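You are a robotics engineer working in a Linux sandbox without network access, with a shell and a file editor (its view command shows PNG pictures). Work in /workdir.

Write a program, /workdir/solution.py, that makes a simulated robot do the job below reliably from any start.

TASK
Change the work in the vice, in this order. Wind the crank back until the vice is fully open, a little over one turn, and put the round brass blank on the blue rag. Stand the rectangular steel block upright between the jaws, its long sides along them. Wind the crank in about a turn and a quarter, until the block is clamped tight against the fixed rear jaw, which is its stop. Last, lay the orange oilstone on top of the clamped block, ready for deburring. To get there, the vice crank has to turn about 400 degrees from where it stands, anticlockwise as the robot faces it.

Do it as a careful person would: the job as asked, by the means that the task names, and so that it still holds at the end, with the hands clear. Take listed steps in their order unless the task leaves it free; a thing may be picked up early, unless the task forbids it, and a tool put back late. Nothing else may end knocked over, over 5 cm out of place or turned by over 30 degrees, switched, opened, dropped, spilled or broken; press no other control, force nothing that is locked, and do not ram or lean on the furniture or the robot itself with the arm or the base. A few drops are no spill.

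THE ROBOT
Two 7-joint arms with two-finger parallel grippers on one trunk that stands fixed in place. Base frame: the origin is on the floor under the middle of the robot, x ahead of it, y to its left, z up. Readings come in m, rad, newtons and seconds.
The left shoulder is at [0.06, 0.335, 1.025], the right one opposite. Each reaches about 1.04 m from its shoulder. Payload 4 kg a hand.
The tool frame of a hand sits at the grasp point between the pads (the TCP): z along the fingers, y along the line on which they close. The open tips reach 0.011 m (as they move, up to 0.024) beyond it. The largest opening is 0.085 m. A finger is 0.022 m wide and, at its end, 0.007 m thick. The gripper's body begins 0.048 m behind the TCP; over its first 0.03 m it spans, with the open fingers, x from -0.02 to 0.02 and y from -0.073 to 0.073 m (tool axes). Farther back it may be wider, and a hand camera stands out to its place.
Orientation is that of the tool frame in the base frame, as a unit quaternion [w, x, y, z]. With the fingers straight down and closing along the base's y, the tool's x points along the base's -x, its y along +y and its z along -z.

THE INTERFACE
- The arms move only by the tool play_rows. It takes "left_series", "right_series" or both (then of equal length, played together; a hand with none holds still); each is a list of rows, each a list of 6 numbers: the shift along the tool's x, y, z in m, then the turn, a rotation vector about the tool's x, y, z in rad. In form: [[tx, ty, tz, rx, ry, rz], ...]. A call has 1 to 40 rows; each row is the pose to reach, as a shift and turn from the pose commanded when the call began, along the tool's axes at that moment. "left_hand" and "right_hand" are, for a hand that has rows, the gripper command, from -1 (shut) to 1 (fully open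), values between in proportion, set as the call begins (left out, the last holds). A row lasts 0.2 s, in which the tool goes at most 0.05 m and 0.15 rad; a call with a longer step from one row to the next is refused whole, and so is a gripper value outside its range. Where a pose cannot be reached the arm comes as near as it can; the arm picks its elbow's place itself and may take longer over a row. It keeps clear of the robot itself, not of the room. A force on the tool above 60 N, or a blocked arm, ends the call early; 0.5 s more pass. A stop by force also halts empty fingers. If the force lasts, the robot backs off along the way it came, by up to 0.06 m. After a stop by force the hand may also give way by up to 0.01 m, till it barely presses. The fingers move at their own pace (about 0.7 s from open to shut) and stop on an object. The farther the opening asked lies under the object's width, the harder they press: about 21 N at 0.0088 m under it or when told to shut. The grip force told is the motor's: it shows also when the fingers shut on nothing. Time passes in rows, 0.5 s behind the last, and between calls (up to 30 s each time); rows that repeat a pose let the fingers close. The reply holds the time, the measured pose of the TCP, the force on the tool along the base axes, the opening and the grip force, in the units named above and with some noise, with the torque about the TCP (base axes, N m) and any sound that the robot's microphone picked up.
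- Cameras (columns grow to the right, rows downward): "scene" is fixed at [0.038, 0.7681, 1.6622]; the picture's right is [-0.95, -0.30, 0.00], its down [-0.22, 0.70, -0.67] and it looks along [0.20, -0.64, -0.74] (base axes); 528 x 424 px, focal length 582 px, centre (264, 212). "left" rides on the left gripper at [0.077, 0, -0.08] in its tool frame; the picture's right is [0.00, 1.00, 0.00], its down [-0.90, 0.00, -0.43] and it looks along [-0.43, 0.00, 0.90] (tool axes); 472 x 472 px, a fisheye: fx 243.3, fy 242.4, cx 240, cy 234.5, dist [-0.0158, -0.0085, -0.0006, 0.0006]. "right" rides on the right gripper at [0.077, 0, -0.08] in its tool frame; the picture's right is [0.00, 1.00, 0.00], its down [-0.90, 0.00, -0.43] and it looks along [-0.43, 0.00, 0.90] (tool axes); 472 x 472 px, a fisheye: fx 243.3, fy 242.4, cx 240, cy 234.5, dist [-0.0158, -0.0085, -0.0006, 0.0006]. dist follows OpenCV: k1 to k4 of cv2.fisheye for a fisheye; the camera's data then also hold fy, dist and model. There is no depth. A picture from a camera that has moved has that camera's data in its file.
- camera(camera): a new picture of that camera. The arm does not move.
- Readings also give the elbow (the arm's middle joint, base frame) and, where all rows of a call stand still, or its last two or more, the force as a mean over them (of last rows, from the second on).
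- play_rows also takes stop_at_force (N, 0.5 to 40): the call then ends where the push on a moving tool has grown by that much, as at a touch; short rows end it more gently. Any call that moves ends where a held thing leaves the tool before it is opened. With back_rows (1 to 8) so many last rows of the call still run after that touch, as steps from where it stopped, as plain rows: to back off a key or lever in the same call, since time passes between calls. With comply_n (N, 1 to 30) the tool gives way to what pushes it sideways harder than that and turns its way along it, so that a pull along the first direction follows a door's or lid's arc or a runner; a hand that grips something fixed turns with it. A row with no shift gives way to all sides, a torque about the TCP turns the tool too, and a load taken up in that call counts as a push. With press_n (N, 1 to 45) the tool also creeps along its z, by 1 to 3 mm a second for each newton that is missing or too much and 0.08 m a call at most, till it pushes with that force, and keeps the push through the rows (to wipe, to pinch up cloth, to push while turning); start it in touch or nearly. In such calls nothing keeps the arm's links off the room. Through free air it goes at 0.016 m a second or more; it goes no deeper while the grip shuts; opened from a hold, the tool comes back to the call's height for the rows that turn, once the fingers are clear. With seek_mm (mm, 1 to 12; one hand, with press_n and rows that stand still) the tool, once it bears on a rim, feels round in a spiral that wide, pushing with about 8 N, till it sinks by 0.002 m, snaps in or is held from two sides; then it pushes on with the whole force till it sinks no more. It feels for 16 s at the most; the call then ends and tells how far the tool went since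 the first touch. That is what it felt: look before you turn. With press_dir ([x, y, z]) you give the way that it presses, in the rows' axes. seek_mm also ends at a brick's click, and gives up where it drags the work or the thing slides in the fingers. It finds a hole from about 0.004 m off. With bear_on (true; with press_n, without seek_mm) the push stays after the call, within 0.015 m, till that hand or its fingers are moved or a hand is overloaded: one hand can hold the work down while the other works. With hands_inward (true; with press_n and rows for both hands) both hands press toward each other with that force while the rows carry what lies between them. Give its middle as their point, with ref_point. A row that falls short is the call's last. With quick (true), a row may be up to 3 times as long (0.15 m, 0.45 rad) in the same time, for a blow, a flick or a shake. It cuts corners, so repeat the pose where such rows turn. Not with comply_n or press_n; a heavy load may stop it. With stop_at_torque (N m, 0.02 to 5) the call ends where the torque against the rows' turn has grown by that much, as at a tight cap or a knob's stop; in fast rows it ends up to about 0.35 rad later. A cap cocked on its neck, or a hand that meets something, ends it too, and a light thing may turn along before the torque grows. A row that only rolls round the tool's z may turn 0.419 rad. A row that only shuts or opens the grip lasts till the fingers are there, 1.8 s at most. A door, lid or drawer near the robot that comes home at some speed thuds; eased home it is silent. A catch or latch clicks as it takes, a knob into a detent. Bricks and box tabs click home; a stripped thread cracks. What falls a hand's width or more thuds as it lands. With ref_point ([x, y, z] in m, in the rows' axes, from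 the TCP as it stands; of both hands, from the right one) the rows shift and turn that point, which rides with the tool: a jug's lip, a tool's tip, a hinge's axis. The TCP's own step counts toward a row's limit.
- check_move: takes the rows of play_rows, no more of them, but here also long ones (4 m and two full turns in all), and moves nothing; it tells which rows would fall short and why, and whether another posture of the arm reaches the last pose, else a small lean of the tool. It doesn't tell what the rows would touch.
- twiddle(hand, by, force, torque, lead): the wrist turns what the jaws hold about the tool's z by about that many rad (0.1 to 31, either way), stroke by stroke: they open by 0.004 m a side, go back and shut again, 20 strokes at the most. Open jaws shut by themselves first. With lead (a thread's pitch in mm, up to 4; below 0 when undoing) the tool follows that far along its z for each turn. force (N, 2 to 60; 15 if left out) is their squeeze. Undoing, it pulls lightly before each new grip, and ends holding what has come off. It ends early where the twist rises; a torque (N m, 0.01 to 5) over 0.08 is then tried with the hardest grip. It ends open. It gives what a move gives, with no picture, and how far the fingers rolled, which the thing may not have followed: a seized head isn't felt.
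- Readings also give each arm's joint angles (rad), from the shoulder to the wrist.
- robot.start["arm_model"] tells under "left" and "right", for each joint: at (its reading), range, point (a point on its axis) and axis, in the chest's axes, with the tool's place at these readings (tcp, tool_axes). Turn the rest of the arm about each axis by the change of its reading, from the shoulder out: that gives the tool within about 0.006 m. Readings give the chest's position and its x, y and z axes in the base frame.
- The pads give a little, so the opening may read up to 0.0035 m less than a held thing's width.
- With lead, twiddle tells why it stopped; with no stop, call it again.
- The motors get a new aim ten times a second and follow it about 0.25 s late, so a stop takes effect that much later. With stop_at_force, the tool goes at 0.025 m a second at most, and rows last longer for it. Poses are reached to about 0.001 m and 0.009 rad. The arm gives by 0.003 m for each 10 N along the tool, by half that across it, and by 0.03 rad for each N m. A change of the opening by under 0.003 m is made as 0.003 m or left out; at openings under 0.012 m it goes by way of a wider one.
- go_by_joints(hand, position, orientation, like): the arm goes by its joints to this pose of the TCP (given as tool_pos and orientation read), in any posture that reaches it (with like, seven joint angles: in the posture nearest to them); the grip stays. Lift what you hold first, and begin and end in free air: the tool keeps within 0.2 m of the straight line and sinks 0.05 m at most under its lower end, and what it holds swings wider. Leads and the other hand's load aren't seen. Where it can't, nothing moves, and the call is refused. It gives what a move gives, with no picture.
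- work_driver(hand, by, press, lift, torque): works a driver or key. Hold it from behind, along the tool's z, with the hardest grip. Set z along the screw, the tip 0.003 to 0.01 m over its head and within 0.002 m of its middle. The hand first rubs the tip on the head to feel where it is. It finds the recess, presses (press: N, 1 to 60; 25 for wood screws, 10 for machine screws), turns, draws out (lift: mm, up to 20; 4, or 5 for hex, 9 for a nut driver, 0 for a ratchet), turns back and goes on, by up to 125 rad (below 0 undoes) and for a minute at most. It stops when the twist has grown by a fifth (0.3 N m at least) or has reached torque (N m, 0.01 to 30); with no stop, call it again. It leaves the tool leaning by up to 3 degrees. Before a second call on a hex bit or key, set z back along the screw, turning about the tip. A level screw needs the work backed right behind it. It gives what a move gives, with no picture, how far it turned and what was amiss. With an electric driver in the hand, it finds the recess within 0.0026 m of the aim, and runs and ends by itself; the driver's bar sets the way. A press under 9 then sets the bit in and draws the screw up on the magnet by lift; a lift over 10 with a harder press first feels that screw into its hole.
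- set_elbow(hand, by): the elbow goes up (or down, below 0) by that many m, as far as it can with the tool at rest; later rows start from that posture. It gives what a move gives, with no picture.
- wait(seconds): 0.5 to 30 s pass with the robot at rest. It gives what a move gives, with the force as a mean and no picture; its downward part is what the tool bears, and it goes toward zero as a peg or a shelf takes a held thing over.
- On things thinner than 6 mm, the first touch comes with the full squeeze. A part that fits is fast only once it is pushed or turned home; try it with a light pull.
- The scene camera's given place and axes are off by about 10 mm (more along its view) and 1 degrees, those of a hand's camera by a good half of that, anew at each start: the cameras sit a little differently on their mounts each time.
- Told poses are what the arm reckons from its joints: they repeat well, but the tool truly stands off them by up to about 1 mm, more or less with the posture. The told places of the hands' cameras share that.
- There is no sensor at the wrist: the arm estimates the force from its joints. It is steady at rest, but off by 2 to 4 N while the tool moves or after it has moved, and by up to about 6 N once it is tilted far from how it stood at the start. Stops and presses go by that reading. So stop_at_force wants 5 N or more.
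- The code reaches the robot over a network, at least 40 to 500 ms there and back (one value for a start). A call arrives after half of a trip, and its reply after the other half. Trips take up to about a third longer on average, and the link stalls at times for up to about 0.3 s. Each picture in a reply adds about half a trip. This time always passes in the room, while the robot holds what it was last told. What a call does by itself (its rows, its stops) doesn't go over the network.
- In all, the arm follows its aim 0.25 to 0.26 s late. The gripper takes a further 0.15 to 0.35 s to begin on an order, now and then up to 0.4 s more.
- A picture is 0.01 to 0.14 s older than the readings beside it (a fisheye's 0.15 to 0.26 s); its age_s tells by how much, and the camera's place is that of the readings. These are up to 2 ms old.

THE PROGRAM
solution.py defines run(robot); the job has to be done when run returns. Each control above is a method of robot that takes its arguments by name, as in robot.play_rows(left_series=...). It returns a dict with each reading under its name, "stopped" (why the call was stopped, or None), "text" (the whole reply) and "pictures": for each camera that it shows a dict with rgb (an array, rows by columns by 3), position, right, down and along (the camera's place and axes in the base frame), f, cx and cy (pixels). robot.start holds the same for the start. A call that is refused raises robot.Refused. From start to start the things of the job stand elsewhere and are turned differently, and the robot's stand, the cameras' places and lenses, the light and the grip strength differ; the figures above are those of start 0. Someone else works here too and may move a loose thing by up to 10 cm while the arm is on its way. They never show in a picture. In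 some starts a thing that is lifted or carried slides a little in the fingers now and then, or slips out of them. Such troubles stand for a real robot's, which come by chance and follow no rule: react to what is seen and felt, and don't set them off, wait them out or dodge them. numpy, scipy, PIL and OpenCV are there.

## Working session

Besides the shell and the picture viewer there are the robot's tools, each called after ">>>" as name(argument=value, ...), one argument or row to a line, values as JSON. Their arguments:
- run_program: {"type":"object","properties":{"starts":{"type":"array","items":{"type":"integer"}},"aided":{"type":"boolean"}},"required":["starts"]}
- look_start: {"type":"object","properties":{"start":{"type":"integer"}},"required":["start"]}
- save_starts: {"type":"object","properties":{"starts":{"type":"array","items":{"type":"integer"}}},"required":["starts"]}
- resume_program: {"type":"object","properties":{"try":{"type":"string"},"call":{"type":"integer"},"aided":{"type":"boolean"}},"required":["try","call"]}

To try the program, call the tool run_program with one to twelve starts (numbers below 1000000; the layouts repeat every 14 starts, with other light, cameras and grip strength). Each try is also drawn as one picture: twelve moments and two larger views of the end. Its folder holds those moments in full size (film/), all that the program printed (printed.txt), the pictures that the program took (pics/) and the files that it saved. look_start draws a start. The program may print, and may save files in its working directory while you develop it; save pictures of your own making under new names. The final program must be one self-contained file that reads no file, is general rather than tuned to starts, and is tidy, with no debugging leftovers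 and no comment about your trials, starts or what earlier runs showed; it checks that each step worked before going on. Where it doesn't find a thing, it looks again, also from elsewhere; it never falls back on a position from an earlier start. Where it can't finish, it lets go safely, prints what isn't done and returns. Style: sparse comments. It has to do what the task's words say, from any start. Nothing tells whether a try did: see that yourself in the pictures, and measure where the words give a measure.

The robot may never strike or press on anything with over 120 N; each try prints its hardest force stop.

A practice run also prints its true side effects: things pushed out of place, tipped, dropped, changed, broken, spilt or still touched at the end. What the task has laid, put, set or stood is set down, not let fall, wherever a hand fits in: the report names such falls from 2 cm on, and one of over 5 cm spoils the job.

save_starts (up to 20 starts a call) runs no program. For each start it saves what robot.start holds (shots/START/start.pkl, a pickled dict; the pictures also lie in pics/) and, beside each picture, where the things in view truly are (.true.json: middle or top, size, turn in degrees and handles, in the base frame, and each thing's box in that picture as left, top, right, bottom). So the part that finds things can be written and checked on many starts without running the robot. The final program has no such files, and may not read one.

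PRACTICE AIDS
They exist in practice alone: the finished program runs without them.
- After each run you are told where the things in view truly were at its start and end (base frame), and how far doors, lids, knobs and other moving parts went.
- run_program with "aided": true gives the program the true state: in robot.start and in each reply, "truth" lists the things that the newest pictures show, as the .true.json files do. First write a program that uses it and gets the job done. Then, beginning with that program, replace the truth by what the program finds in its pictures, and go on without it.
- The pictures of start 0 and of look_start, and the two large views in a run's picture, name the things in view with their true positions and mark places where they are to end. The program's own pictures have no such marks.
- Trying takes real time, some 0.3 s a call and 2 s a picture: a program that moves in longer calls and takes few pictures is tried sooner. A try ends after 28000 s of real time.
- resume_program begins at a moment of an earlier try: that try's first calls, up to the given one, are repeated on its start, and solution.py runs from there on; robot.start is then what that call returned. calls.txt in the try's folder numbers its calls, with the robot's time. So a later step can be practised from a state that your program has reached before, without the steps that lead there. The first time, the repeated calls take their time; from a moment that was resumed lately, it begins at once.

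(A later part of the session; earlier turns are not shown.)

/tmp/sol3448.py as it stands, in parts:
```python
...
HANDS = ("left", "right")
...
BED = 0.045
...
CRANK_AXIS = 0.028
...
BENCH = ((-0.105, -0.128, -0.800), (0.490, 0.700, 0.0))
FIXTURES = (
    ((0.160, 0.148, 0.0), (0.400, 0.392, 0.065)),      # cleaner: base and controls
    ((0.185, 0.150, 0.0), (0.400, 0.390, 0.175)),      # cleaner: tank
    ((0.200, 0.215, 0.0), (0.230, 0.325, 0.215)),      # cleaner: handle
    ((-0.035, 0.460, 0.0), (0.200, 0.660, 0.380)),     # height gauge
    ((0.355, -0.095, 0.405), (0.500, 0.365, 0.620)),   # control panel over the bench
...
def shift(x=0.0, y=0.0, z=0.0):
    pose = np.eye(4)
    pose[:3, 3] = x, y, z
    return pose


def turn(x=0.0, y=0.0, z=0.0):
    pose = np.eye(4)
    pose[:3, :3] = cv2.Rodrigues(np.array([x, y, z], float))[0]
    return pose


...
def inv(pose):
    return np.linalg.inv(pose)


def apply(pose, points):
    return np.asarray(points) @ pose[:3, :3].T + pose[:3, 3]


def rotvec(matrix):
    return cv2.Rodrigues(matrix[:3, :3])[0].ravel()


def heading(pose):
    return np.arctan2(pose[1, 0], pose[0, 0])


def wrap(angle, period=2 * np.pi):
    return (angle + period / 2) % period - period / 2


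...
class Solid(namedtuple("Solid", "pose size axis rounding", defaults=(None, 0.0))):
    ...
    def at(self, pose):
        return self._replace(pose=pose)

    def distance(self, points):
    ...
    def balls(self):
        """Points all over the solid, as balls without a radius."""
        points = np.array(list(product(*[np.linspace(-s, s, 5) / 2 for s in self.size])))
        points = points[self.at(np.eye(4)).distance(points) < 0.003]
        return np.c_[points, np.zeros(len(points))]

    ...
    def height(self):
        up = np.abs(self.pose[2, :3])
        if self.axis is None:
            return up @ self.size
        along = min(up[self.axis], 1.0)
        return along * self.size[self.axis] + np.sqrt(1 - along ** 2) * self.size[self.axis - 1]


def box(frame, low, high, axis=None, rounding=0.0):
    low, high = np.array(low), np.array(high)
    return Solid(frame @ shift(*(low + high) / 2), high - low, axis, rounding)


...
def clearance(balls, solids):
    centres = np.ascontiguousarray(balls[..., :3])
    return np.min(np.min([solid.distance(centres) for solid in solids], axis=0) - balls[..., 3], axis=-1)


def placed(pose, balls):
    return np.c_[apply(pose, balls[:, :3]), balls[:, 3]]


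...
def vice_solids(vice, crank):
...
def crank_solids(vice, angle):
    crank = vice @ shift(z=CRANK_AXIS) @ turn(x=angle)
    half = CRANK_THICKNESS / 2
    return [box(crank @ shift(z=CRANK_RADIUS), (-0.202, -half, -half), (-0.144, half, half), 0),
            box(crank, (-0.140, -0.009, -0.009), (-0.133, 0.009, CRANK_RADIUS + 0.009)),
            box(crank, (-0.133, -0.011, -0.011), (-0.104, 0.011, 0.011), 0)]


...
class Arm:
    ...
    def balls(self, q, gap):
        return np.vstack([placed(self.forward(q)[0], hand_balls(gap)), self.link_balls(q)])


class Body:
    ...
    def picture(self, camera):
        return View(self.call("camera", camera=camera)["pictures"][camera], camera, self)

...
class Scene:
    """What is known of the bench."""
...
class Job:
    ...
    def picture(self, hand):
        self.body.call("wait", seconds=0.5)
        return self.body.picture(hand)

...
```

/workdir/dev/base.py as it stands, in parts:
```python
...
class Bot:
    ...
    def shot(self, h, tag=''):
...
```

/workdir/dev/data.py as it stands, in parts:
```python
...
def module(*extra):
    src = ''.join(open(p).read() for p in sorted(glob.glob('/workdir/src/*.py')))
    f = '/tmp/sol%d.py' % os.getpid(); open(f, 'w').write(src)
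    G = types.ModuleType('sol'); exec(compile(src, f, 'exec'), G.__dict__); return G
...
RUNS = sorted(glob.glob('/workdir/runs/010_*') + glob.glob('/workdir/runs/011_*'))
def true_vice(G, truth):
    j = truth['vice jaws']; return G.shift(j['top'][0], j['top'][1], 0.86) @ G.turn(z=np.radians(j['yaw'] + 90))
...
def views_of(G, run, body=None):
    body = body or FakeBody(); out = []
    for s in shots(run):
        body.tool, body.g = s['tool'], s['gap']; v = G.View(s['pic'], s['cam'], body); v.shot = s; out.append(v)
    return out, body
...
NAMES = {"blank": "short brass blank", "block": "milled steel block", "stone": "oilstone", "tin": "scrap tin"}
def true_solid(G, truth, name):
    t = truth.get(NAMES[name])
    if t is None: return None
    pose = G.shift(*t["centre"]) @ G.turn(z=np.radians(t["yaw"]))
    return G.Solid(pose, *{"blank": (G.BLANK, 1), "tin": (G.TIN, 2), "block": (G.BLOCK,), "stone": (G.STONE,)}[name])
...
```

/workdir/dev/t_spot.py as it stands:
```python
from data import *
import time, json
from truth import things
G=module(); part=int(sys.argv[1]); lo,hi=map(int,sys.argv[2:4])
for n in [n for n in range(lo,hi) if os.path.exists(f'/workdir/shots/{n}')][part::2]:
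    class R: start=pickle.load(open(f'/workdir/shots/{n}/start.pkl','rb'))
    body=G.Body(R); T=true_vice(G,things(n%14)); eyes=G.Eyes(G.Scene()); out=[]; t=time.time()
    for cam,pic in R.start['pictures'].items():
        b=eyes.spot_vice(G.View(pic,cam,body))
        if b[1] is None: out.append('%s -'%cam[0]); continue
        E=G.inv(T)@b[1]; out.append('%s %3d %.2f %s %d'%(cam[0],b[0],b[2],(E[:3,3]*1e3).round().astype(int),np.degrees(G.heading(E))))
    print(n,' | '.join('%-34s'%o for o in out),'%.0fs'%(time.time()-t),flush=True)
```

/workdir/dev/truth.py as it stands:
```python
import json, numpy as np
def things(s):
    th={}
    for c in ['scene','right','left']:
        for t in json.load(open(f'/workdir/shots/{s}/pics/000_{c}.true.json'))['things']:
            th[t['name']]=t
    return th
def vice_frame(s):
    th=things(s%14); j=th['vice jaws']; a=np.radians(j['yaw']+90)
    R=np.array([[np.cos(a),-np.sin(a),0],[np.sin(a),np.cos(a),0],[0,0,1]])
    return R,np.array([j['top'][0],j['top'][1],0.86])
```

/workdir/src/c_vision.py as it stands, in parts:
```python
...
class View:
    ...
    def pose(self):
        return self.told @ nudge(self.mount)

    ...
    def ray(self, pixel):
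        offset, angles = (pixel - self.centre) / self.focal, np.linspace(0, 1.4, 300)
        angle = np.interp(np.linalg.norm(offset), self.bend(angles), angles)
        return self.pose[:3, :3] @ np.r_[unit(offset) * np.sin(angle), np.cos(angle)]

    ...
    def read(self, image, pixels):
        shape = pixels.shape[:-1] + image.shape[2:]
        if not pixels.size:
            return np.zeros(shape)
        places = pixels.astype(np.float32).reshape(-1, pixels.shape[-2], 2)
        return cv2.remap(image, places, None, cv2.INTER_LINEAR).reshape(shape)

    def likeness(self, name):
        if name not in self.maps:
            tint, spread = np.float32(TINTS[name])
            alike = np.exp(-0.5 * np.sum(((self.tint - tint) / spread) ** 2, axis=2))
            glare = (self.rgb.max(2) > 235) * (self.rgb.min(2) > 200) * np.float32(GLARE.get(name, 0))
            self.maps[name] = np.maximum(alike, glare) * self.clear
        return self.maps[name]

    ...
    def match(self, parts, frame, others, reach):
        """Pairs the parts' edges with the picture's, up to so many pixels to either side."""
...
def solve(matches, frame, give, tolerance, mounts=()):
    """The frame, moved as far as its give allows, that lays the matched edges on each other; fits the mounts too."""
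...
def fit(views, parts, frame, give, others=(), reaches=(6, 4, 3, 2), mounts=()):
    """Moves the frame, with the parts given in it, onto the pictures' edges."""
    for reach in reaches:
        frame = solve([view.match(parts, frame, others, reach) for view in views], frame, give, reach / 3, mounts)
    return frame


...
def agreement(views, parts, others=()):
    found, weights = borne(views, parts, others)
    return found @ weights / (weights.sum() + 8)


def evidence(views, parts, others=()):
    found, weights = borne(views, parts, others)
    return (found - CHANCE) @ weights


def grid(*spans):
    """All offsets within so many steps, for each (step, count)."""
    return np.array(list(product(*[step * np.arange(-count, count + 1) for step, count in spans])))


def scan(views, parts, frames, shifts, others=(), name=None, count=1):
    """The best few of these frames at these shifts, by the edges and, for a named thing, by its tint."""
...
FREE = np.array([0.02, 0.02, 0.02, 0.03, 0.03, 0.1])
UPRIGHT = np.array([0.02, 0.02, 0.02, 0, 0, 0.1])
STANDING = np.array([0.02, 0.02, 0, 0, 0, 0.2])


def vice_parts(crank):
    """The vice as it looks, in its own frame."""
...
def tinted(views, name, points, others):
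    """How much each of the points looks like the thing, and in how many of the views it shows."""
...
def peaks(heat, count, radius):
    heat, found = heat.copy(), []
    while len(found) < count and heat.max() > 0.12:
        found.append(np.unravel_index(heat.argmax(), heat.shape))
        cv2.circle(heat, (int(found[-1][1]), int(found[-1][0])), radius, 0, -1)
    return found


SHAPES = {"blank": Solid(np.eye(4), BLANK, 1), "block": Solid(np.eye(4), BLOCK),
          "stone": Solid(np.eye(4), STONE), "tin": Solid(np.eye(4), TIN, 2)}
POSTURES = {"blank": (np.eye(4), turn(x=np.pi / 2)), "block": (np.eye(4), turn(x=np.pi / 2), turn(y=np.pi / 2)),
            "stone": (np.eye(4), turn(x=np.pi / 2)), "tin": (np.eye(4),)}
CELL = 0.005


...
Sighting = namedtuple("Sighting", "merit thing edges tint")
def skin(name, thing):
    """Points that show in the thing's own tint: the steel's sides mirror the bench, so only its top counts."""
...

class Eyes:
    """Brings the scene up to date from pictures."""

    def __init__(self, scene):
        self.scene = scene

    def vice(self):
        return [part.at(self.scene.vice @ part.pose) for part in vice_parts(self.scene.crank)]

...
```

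```bash
cd /workdir && export OMP_NUM_THREADS=1 OPENBLAS_NUM_THREADS=1; (python3 dev/t_spot.py 0 100 120 > /tmp/s0.txt & python3 dev/t_spot.py 1 100 120 > /tmp/s1.txt; wait); cat /tmp/s0.txt /tmp/s1.txt | sed 's/  */ /g'
python3 - <<'E'
p='src/c_vision.py'; s=open(p).read()
i=s.index('class Eyes:')
s=s[:i]+'''def assembled(frame, parts):
    return [part.at(frame @ part.pose) for part in parts]


class Eyes:
    """Brings the scene up to date from pictures."""

    def __init__(self, scene):
        self.scene = scene

    # The vice

    def vice(self):
        return assembled(self.scene.vice, vice_parts(self.scene.crank))

    def vice_candidates(self, view):
        """Poses of the vice round whatever is brass in the picture."""
        parts = vice_parts(self.scene.crank)
        for row, column in peaks(cv2.GaussianBlur(view.likeness("blank") * (view.tint[..., 1] > 0.1), (0, 0), 3), 3, 40):
            points = view.eye + np.outer(np.geomspace(0.15, 1.4, 55), view.ray(np.array([column, row])))
            points = points[np.abs(points[:, 2] - 0.9) < 0.2]
            if len(points):
                middle = points[len(points) // 2]
                aside = grid((0.006, 4), (0.006, 4), (0, 0)) @ view.pose[:3, :3].T
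                frames = [shift(*middle) @ turn(z=yaw) @ shift(0, -0.01, -0.07) for yaw in np.radians(np.arange(-90, 91, 6))]
                for frame in scan([view], parts, frames, (points[:, None] - middle + aside).reshape(-1, 3), count=4):
                    yield fit([view], parts, frame, UPRIGHT, reaches=(4, 3, 2, 2))

    def spot_vice(self, view):
        for frame in self.vice_candidates(view):
            solids = assembled(frame, vice_parts(self.scene.crank))
            if agreement([view], solids) > 0.55 and evidence([view], solids) > 60:
                self.scene.vice = frame
                return True
        return False

    def measure_vice(self, views):
        """Fits the vice and the cameras' mounts to close views of it; gives the hands whose cameras now fit."""
        parts, matches, frame = vice_parts(self.scene.crank), [], self.scene.vice
        for view in views:
            span = 7 if matches else 12
            shifts = grid((0.004, span), (0.004, span), (0.008, span // 2 + 1))
            starts = scan([view], parts, [frame @ turn(z=yaw) for yaw in (-0.04, 0, 0.04)], shifts, count=3)
            share, seen = max(((agreement([view], assembled(seen, parts)), seen)
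                               for seen in (fit([view], parts, start, FREE) for start in starts)), key=lambda pair: pair[0])
            if share > 0.5:
                frame = frame if matches else shift(*(seen - frame)[:3, 3]) @ frame
                matches.append(view.match(parts, seen, (), 2))
        hands = [hand for hand in HANDS if sum(match.view.camera == hand for match in matches) >= 3]
        matches = [match for match in matches if match.view.camera in hands]
        if matches:
            views = [match.view for match in matches]
            mounts = list({view.camera: view.mount for view in views}.values())
            for tolerance in (10, 3, 1):
                frame = solve(matches, frame, UPRIGHT, tolerance, mounts)
            self.scene.vice = fit(views, parts, frame, UPRIGHT, reaches=(3, 2, 2), mounts=mounts)
        return [hand for hand in hands if agreement([view for view in views if view.camera == hand], self.vice()) > 0.5]

    def read_crank(self, views):
        """Takes the crank's angle from the pictures, within half a turn of what was thought."""
        axis, others = self.scene.vice @ shift(z=CRANK_AXIS), self.vice()[:6]
        parts = crank_solids(shift(z=-CRANK_AXIS), 0)[:2]
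        frames = [axis @ turn(x=angle) for angle in np.radians(np.arange(0, 360, 3))]
        start, = scan(views, parts, frames, np.zeros((1, 3)), others)
        frame = fit(views, parts, start, np.array([0, 0, 0, 0.1, 0, 0]), others, (4, 3, 2))
        self.debug = agreement(views, assembled(frame, parts), others)
        if agreement(views, assembled(frame, parts), others) < 0.3:
            return False
        self.scene.crank += wrap(rotvec(inv(axis) @ frame)[0] - self.scene.crank)
        return True

    # The bench

    def screens(self, name):
        """What may stand between a camera and the thing."""
        return (self.vice()[:8] + [box(self.scene.vice, *corners) for corners in FIXTURES[:4]]
                + [thing for each, thing in self.scene.things.items() if each != name])

    def bench(self):
        (near, right, _), (far, left, _) = BENCH
        x, y = np.meshgrid(np.arange(near, far, CELL), np.arange(right, left, CELL), indexing="ij")
        return apply(self.scene.vice, np.dstack([x, y, 0 * x]))

    def find_rag(self, views):
        """Finds the middle of as much of the rag as lies open."""
        points = self.bench() + (0, 0, RAG)
        tint, _ = tinted(views, "rag", points.reshape(-1, 3), self.screens("rag"))
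        blue = cv2.medianBlur((tint > 0.25).astype(np.uint8).reshape(points.shape[:2]), 3)
        room = cv2.distanceTransform(np.pad(blue, 1), cv2.DIST_L2, 5)[1:-1, 1:-1] * CELL
        if room.max() > 0.045:
            self.scene.rag = points[np.unravel_index(cv2.GaussianBlur(room, (0, 0), 1).argmax(), room.shape)]
        self.debug = room.max()
        return room.max() > 0.045

    def rag_around(self, point, views):
        """Whether the bench is covered by the rag wherever it shows round this point."""
        angles = np.radians(np.arange(0, 360, 15))
        ring = np.c_[point[:2] + 0.045 * np.c_[np.cos(angles), np.sin(angles)], np.full(len(angles), self.scene.vice[2, 3] + RAG)]
        tint, shown = tinted(views, "rag", ring, self.screens("rag"))
        self.debug = np.count_nonzero(shown), np.mean(tint[shown > 0] > 0.15)
        return np.count_nonzero(shown) > 5 and np.mean(tint[shown > 0] > 0.15) > 0.85

    # Loose things

    def ground(self, name):
        """The points all over the bench on which the thing would come to lie."""
        points = self.bench()
        supports = vice_solids(self.scene.vice, self.scene.crank)[:5]
        for solid in supports + [thing for each, thing in self.scene.things.items() if each not in (name, "tin")]:
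            over = solid.distance(points * (1, 1, 0) + (0, 0, solid.pose[2, 3])) < 0.002
            points[over, 2] = np.maximum(points[over, 2], solid.pose[2, 3] + solid.height() / 2)
        return points

    def rate(self, name, views, thing):
        """How well the thing, at this pose, explains the pictures."""
        others, vice = self.screens(name), self.vice()
        tint, shown = tinted(views, name, skin(name, thing), others)
        tint = tint @ shown / (shown.sum() + 1)
        hiding = min(0, evidence(views, vice, [thing]) - evidence(views, vice))
        overlap = max(0, -clearance(placed(thing.pose, thing.balls()), others) - 0.003)
        merit = (evidence(views, [thing], others) + hiding) * (0.2 + tint) - 2000 * overlap
        return Sighting(merit, thing, agreement(views, [thing], others), tint)

    def settle(self, name, views, thing, give=STANDING):
        """The thing, fitted to the pictures from near this pose."""
        frame = shift(*thing.pose[:3, 3])
        shape = thing.at(inv(frame) @ thing.pose)
        return thing.at(fit(views, [shape], frame, give, self.screens(name), (4, 3, 2)) @ shape.pose)

    def candidates(self, name, views):
        ground, others = self.ground(name), self.screens(name)
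        last = [self.scene.things[name]] if name in self.scene.things else []
        yield from last
        for posture in POSTURES[name]:
            shape = SHAPES[name].at(posture)
            heat, _ = tinted(views, name, ground.reshape(-1, 3) + (0, 0, shape.height()), others)
            inner, outer = (cv2.GaussianBlur(heat.reshape(ground.shape[:2]), (0, 0), shape.size.min() * part / CELL)
                            for part in (0.3, 0.9))
            spots = [ground[cell] for cell in peaks(inner - 0.8 * outer, 5, 7)]
            if name in ("blank", "block"):
                spots += list(apply(self.scene.vice, [(0, -0.018, BED), (0, 0.018, BED)]))
            round_ = shape.axis is not None and abs(posture[2, shape.axis]) > 0.5
            for spot in spots:
                middle = shift(*spot) @ shift(z=shape.height() / 2)
                frames = [middle @ turn(z=yaw) for yaw in np.radians(np.arange(0, 1 if round_ else 180, 7.5))]
                for frame in scan(views, [shape], frames, grid((0.003, 7), (0.003, 7), (0, 0)), others, name, 3):
                    yield shape.at(frame @ posture)

    def find(self, name, views):
        """Looks for the thing wherever the pictures show the bench."""
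        sightings = [self.rate(name, views, self.settle(name, views, thing)) for thing in self.candidates(name, views)]
        best = max(sightings, key=lambda sighting: sighting.merit, default=None)
        if best is None or not convincing(best):
            return False
        self.scene.things[name] = best.thing
        return True

    def in_hand(self, name, view, held):
        """The held thing in the tool's frame, as it now sits between the pads."""
        frames = [view.tool @ turn(y=pitch) for pitch in np.radians(np.arange(-20, 21, 4))]
        shifts = (grid((0.002, 4), (0, 0), (0.002, 4)) + (0, 0, 0.004)) @ view.tool[:3, :3].T
        starts = [view.tool] + scan([view], [held], frames, shifts, name=name, count=3)
        fitted = [held.at(fit([view], [held], start, BETWEEN_PADS, reaches=(5, 3, 2)) @ held.pose) for start in starts]
        best = max(fitted, key=lambda thing: agreement([view], [thing]))
        self.debug = agreement([view], [best]), agreement([view], [held.at(view.tool @ held.pose)])
        return best.at(inv(view.tool) @ best.pose) if agreement([view], [best]) > 0.45 else held


def convincing(sighting):
    return sighting.merit > 6 and sighting.edges > 0.45 and sighting.tint > 0.3
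'''
s=s.replace("STANDING = np.array([0.02, 0.02, 0, 0, 0, 0.2])","STANDING = np.array([0.02, 0.02, 0, 0, 0, 0.2])\nBETWEEN_PADS = np.array([0.004, 0, 0.006, 0, 0.08, 0])")
s=s.replace("CELL = 0.005","CELL = 0.005\nRAG = 0.003")
open(p,'w').write(s)
E
cat > dev/t_eyes.py <<'E'
from data import *
import time
G=module(); part=int(sys.argv[1]); rng=np.random.default_rng(part)
for r in RUNS[part::2]:
    V,body=views_of(G,r); T=true_vice(G,V[3].shot['truth']); W=[v for v in V[3:] if v.shot['tag'][-1]=='survey']
    sc=G.Scene(); sc.vice=G.shift(*rng.uniform(-.03,.03,3))@T@G.turn(z=rng.uniform(-.04,.04)); eyes=G.Eyes(sc); t=time.time()
    hands=eyes.measure_vice(W); E=G.inv(T)@sc.vice; o=[r[-7:],len(hands),(E[:3,3]*1e3).round(1),'%.2f %.0fs'%(np.degrees(G.heading(E)),time.time()-t)]
    t=time.time(); eyes.read_crank(W); o+=['crank %.1f %.2f %.0fs'%(np.degrees(sc.crank)-399.6,eyes.debug,time.time()-t)]
    e=[]
    for k in range(0,10,2): sc.crank=G.TURN_TO_OPEN; ok=eyes.read_crank(W[k:k+2]); e.append('%.0f(%.2f)'%(np.degrees(sc.crank)-399.6,eyes.debug))
    o+=e; sc.crank=G.TURN_TO_OPEN
    sc.things={n:s for n in NAMES if (s:=true_solid(G,V[15].shot['truth'],n))}
    eyes.find_rag(V[13:16]); o+=['rag',((sc.rag-V[15].shot['truth']['blue rag']['centre'])*1e3).round(),'%.3f'%eyes.debug]
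    print(*o); o=['    ']
    for a,b in zip(V,V[1:]):
        if a.shot['tag'][-1]=='pick_and_place' and b.shot['tag'][-1]=='pick_and_place':
            n=min(('blank','block','stone'),key=lambda n:np.linalg.norm(b.tool[:3,3]-b.shot['truth'][NAMES[n]]['centre']))
            sa,sb=(true_solid(G,v.shot['truth'],n) for v in (a,b)); h=sa.at(G.inv(a.tool)@sa.pose); h.pose[1,3]=0
            m=eyes.in_hand(n,b,h); w=b.tool@m.pose; o+=[n,(G.apply(G.inv(b.tool),w[:3,3])*1e3-G.apply(G.inv(b.tool),sb.pose[:3,3])*1e3).round(1),'t%.0f/%d'%(np.degrees(np.arccos(min(1,abs(w[2,2])))),b.shot['truth'][NAMES[n]]['tilt']),np.round(eyes.debug,2)]
            if n=='blank': sc.things['blank']=sb; o+=[eyes.rag_around(sb.pose[:3,3],[b]),np.round(eyes.debug,2)]
    print(*o,flush=True)
E
python3 dev/t_eyes.py 0 > /tmp/e0.txt & python3 dev/t_eyes.py 1 > /tmp/e1.txt; wait; cat /tmp/e0.txt /tmp/e1.txt | sed 's/  */ /g'
```

```text
100 s 144 0.71 [-14 32 -18] 0 | r 114 0.69 [-1 3 4] 0 | l 148 0.67 [5 0 0] 0 9s
102 s 110 0.69 [ -6 -13 -34] 0 | r 116 0.65 [ 0 -2 -8] 0 | l 97 0.61 [ 2 -5 -6] 0 22s
104 s 114 0.67 [ 1 -35 9] 0 | r 150 0.68 [-1 4 10] 0 | l 134 0.65 [ -6 -11 14] 0 11s
106 s 135 0.72 [-8 7 -9] 0 | r 160 0.77 [ 8 4 -6] 0 | l 80 0.56 [ 6 -3 -3] 0 13s
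108 s 113 0.73 [ 1 -9 -5] 0 | r 112 0.69 [ 3 -2 -11] 0 | l 116 0.62 [ 0 2 -8] 0 14s
110 s 106 0.69 [ -7 -5 -24] 0 | r 155 0.75 [ 6 4 -9] 0 | l 134 0.68 [-1 -5 -8] 0 16s
112 s 100 0.63 [-21 -16 -15] 0 | r 162 0.67 [ 5 -5 -2] 0 | l 122 0.68 [-5 3 3] 0 20s
114 s 107 0.65 [19 12 5] 0 | r 178 0.74 [ 2 7 -4] 0 | l 105 0.61 [ 5 2 -6] 0 11s
116 s 160 0.74 [-8 -4 -4] 0 | r 153 0.72 [ -5 2 -10] 0 | l 116 0.67 [-1 -2 4] 0 23s
118 s 101 0.66 [-16 37 -19] 0 | r 108 0.68 [-2 10 -4] 0 | l 111 0.61 [2 5 6] 0 15s
101 s 94 0.65 [-5 -3 0] 0 | r 137 0.72 [ 1 -2 -1] 0 | l 146 0.69 [-7 6 3] 0 13s
103 s 126 0.69 [ 3 0 -9] 0 | r 164 0.75 [-1 -1 4] 0 | l 102 0.65 [ 11 -3 -14] 0 10s
105 s 107 0.65 [26 9 16] 1 | r 165 0.73 [-7 4 4] 0 | l 103 0.64 [ 4 -4 3] 0 14s
107 s 114 0.68 [ -6 -10 -6] -1 | r 101 0.66 [ 9 9 -11] 0 | l 102 0.63 [ 0 -2 -7] 0 12s
109 s 137 0.72 [ -5 13 -15] 1 | r 159 0.75 [ -2 -1 -12] 0 | l 146 0.71 [ 3 -1 -16] 0 10s
111 s 134 0.71 [ 9 15 -4] 0 | r 110 0.74 [ 2 5 -12] 0 | l 88 0.63 [ 1 -10 -5] 0 9s
113 s 118 0.68 [-18 -26 1] -1 | r 132 0.70 [ 3 10 -3] 0 | l 100 0.65 [ 4 -4 -13] 0 12s
115 s 117 0.69 [ 7 8 -19] 1 | r 167 0.75 [-10 -5 11] 0 | l 130 0.67 [-2 -6 -2] 0 13s
117 s 105 0.66 [ 15 -11 -23] 0 | r 111 0.63 [ 7 -7 -9] 0 | l 99 0.64 [ -1 -1 -17] 0 9s
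119 s 92 0.67 [ 3 8 -18] 0 | r 171 0.75 [0 4 4] 0 | l 116 0.65 [-5 -3 -9] 0 16s
_start2 2 [0.6 0.1 0.2] 0.07 6s crank -0.0 0.50 1s -0(0.52) 0(0.52) -0(0.56) 0(0.42) -1(0.46) rag [-1. 4. 0.] 0.100
 blank [-1. 0.6 -1.1] t4/90 [0.73 0.11] True [14. 1.] block [-0.2 -0. -2.1] t0/0 [0.73 0.51] stone [-0.9 0.2 -0.7] t1/0 [0.78 0.44]
start14 2 [ 0. -0.1 0.5] 0.11 6s crank -0.3 0.50 1s -0(0.57) -0(0.39) -1(0.54) 0(0.51) -1(0.48) rag [ 1. -3. 1.] 0.100
 blank [-1.7 0. -1.4] t12/90 [0.75 0.14] True [16. 0.94] block [ 0.2 0. -3.1] t1/0 [0.7 0.57] stone [-1.4 0.7 -0.7] t0/0 [0.7 0.44]
start17 2 [ 1.2 0.3 -0.6] 0.02 6s crank -0.1 0.49 1s 1(0.34) -0(0.35) -0(0.58) -0(0.56) 0(0.57) rag [ 3. 0. -1.] 0.100
 blank [-0.2 0.2 0.9] t8/90 [0.73 0.59] True [13. 1.] block [-0.1 1.2 -1. ] t0/0 [0.74 0.65] stone [ 5.9 -0.1 -10.6] t10/6 [0.48 0.35]
start19 2 [ 0.4 -0.2 0.5] 0.08 6s crank -0.0 0.49 1s 0(0.53) -0(0.51) 0(0.47) -0(0.40) 0(0.48) rag [-2. 4. 1.] 0.100
 blank [-0.8 -0.5 -1.4] t20/90 [0.74 0.07] True [15. 1.] block [ 0.2 0.1 -2.8] t0/0 [0.74 0.41] stone [-0.9 0.1 -1.8] t1/0 [0.71 0.55]
start22 2 [ 0.9 0.3 -0.8] 0.17 6s crank -0.1 0.48 1s 0(0.35) -1(0.44) -0(0.49) -0(0.55) -0(0.52) rag [ 1. 2. -1.] 0.100
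 blank [ 0.9 -0.6 0.1] t20/90 [0.74 0.69] True [13. 1.] block [ 0. -1.5 -1.2] t0/0 [0.71 0.48] stone [-0.1 0. -1.5] t1/0 [0.63 0.44]
start24 2 [ 0.8 0.5 -0.3] 0.09 6s crank -0.3 0.49 1s -1(0.45) -0(0.51) -0(0.50) 0(0.48) -1(0.45) rag [ 3. 2. -0.] 0.100
 blank [-1.1 0.3 -0.1] t0/90 [0.73 0.2 ] True [14. 1.] block [-0.8 0.3 -2.2] t0/0 [0.74 0.35] stone [-0.6 0.2 0.3] t1/1 [0.66 0.3 ]
start26 2 [ 0.1 1.1 -0.2] 0.39 6s crank -0.2 0.43 1s -0(0.49) -0(0.50) -1(0.47) -0(0.38) 0(0.26) rag [-1. -2. -0.] 0.100
 blank [-2.9 -1.2 -0.1] t1/90 [0.62 0.06] True [15. 1.] block [-1.2 1.3 -3. ] t1/1 [0.47 0.23] stone [ 6.2 -0.1 -11.6] t10/9 [0.46 0.1 ]
_start7 2 [ 0.1 -0.2 -0. ] 0.07 6s crank -0.2 0.49 1s -0(0.46) -0(0.51) 0(0.49) 0(0.43) -1(0.49) rag [-4. 2. -0.] 0.100
 blank [-1.4 0.5 -0.3] t21/90 [0.68 0.05] True [14. 1.] block [ 0.3 -0. -2.4] t0/0 [0.76 0.56] stone [1.8 0. 7.9] t10/0 [0.56 0.22]
start15 2 [-0.1 0.6 -0.5] 0.00 6s crank -0.3 0.48 1s -0(0.40) -0(0.53) -1(0.47) 6(0.40) -0(0.52) rag [ 2. 1. -0.] 0.100
 blank [-0.9 -0.3 -0.4] t16/90 [0.74 0.46] True [15. 1.] block [ 0. 0.2 -1.9] t0/0 [0.73 0.5 ] stone [-0.9 0.2 0.5] t1/0 [0.73 0.56]
start18 2 [-0.1 0.2 -0.1] 0.12 6s crank -0.3 0.46 1s 140(0.36) -1(0.51) 0(0.23) -0(0.44) -0(0.40) rag [-5. 2. -0.] 0.100
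 blank [-1. 0. -0.8] t16/90 [0.74 0.53] True [15. 1.] block [ 0.1 0.3 -3.1] t9/1 [0.36 0.3 ] stone [-0.4 -0.1 -1.1] t1/0 [0.71 0.6 ]
start20 2 [ 0.3 -0.2 0.2] -0.05 6s crank 0.0 0.50 1s -1(0.43) -1(0.47) -0(0.54) 1(0.49) 0(0.54) rag [2. 0. 0.] 0.100
 blank [-0.9 0.7 -1.5] t20/90 [0.75 0.2 ] True [15. 1.] block [-0.1 0.4 -2. ] t0/1 [0.65 0.56] stone [ 1.1 0. -3.2] t1/0 [0.7 0.52]
start23 2 [ 0.8 -0.1 0. ] 0.31 6s crank -0.3 0.49 1s -2(0.48) -0(0.55) -1(0.53) 0(0.42) -1(0.44) rag [-2. -1. 0.] 0.100
 blank [-1.1 0.5 -0.9] t12/90 [0.72 0.1 ] True [15. 1.] block [-0.3 -0.2 -2.8] t1/0 [0.68 0.39] stone [-1.4 0.2 -1. ] t1/1 [0.73 0.49]
start25 2 [0.2 0.5 0.3] -0.05 6s crank 0.1 0.50 1s 0(0.44) 1(0.44) -0(0.51) 1(0.48) -0(0.59) rag [1. 3. 0.] 0.100
 blank [-0.4 0.3 -2.4] t4/90 [0.7 0.06] True [14. 1.] block [-0.6 0.7 -2.3] t0/0 [0.75 0.39] stone [-2. 0.4 -0.4] t0/0 [0.74 0.44]
start27 2 [-0.1 0.3 -0.3] 0.08 6s crank 0.2 0.45 1s 0(0.46) 0(0.51) 0(0.51) 1(0.34) -1(0.41) rag [-2. 5. -0.] 0.100
 blank [-1.8 -0.1 -1.1] t21/90 [0.71 0.2 ] True [13. 1.] block [-0.1 0.2 -1.7] t1/1 [0.69 0.39] stone [-1. -0.1 -0.4] t1/0 [0.72 0.49]
```

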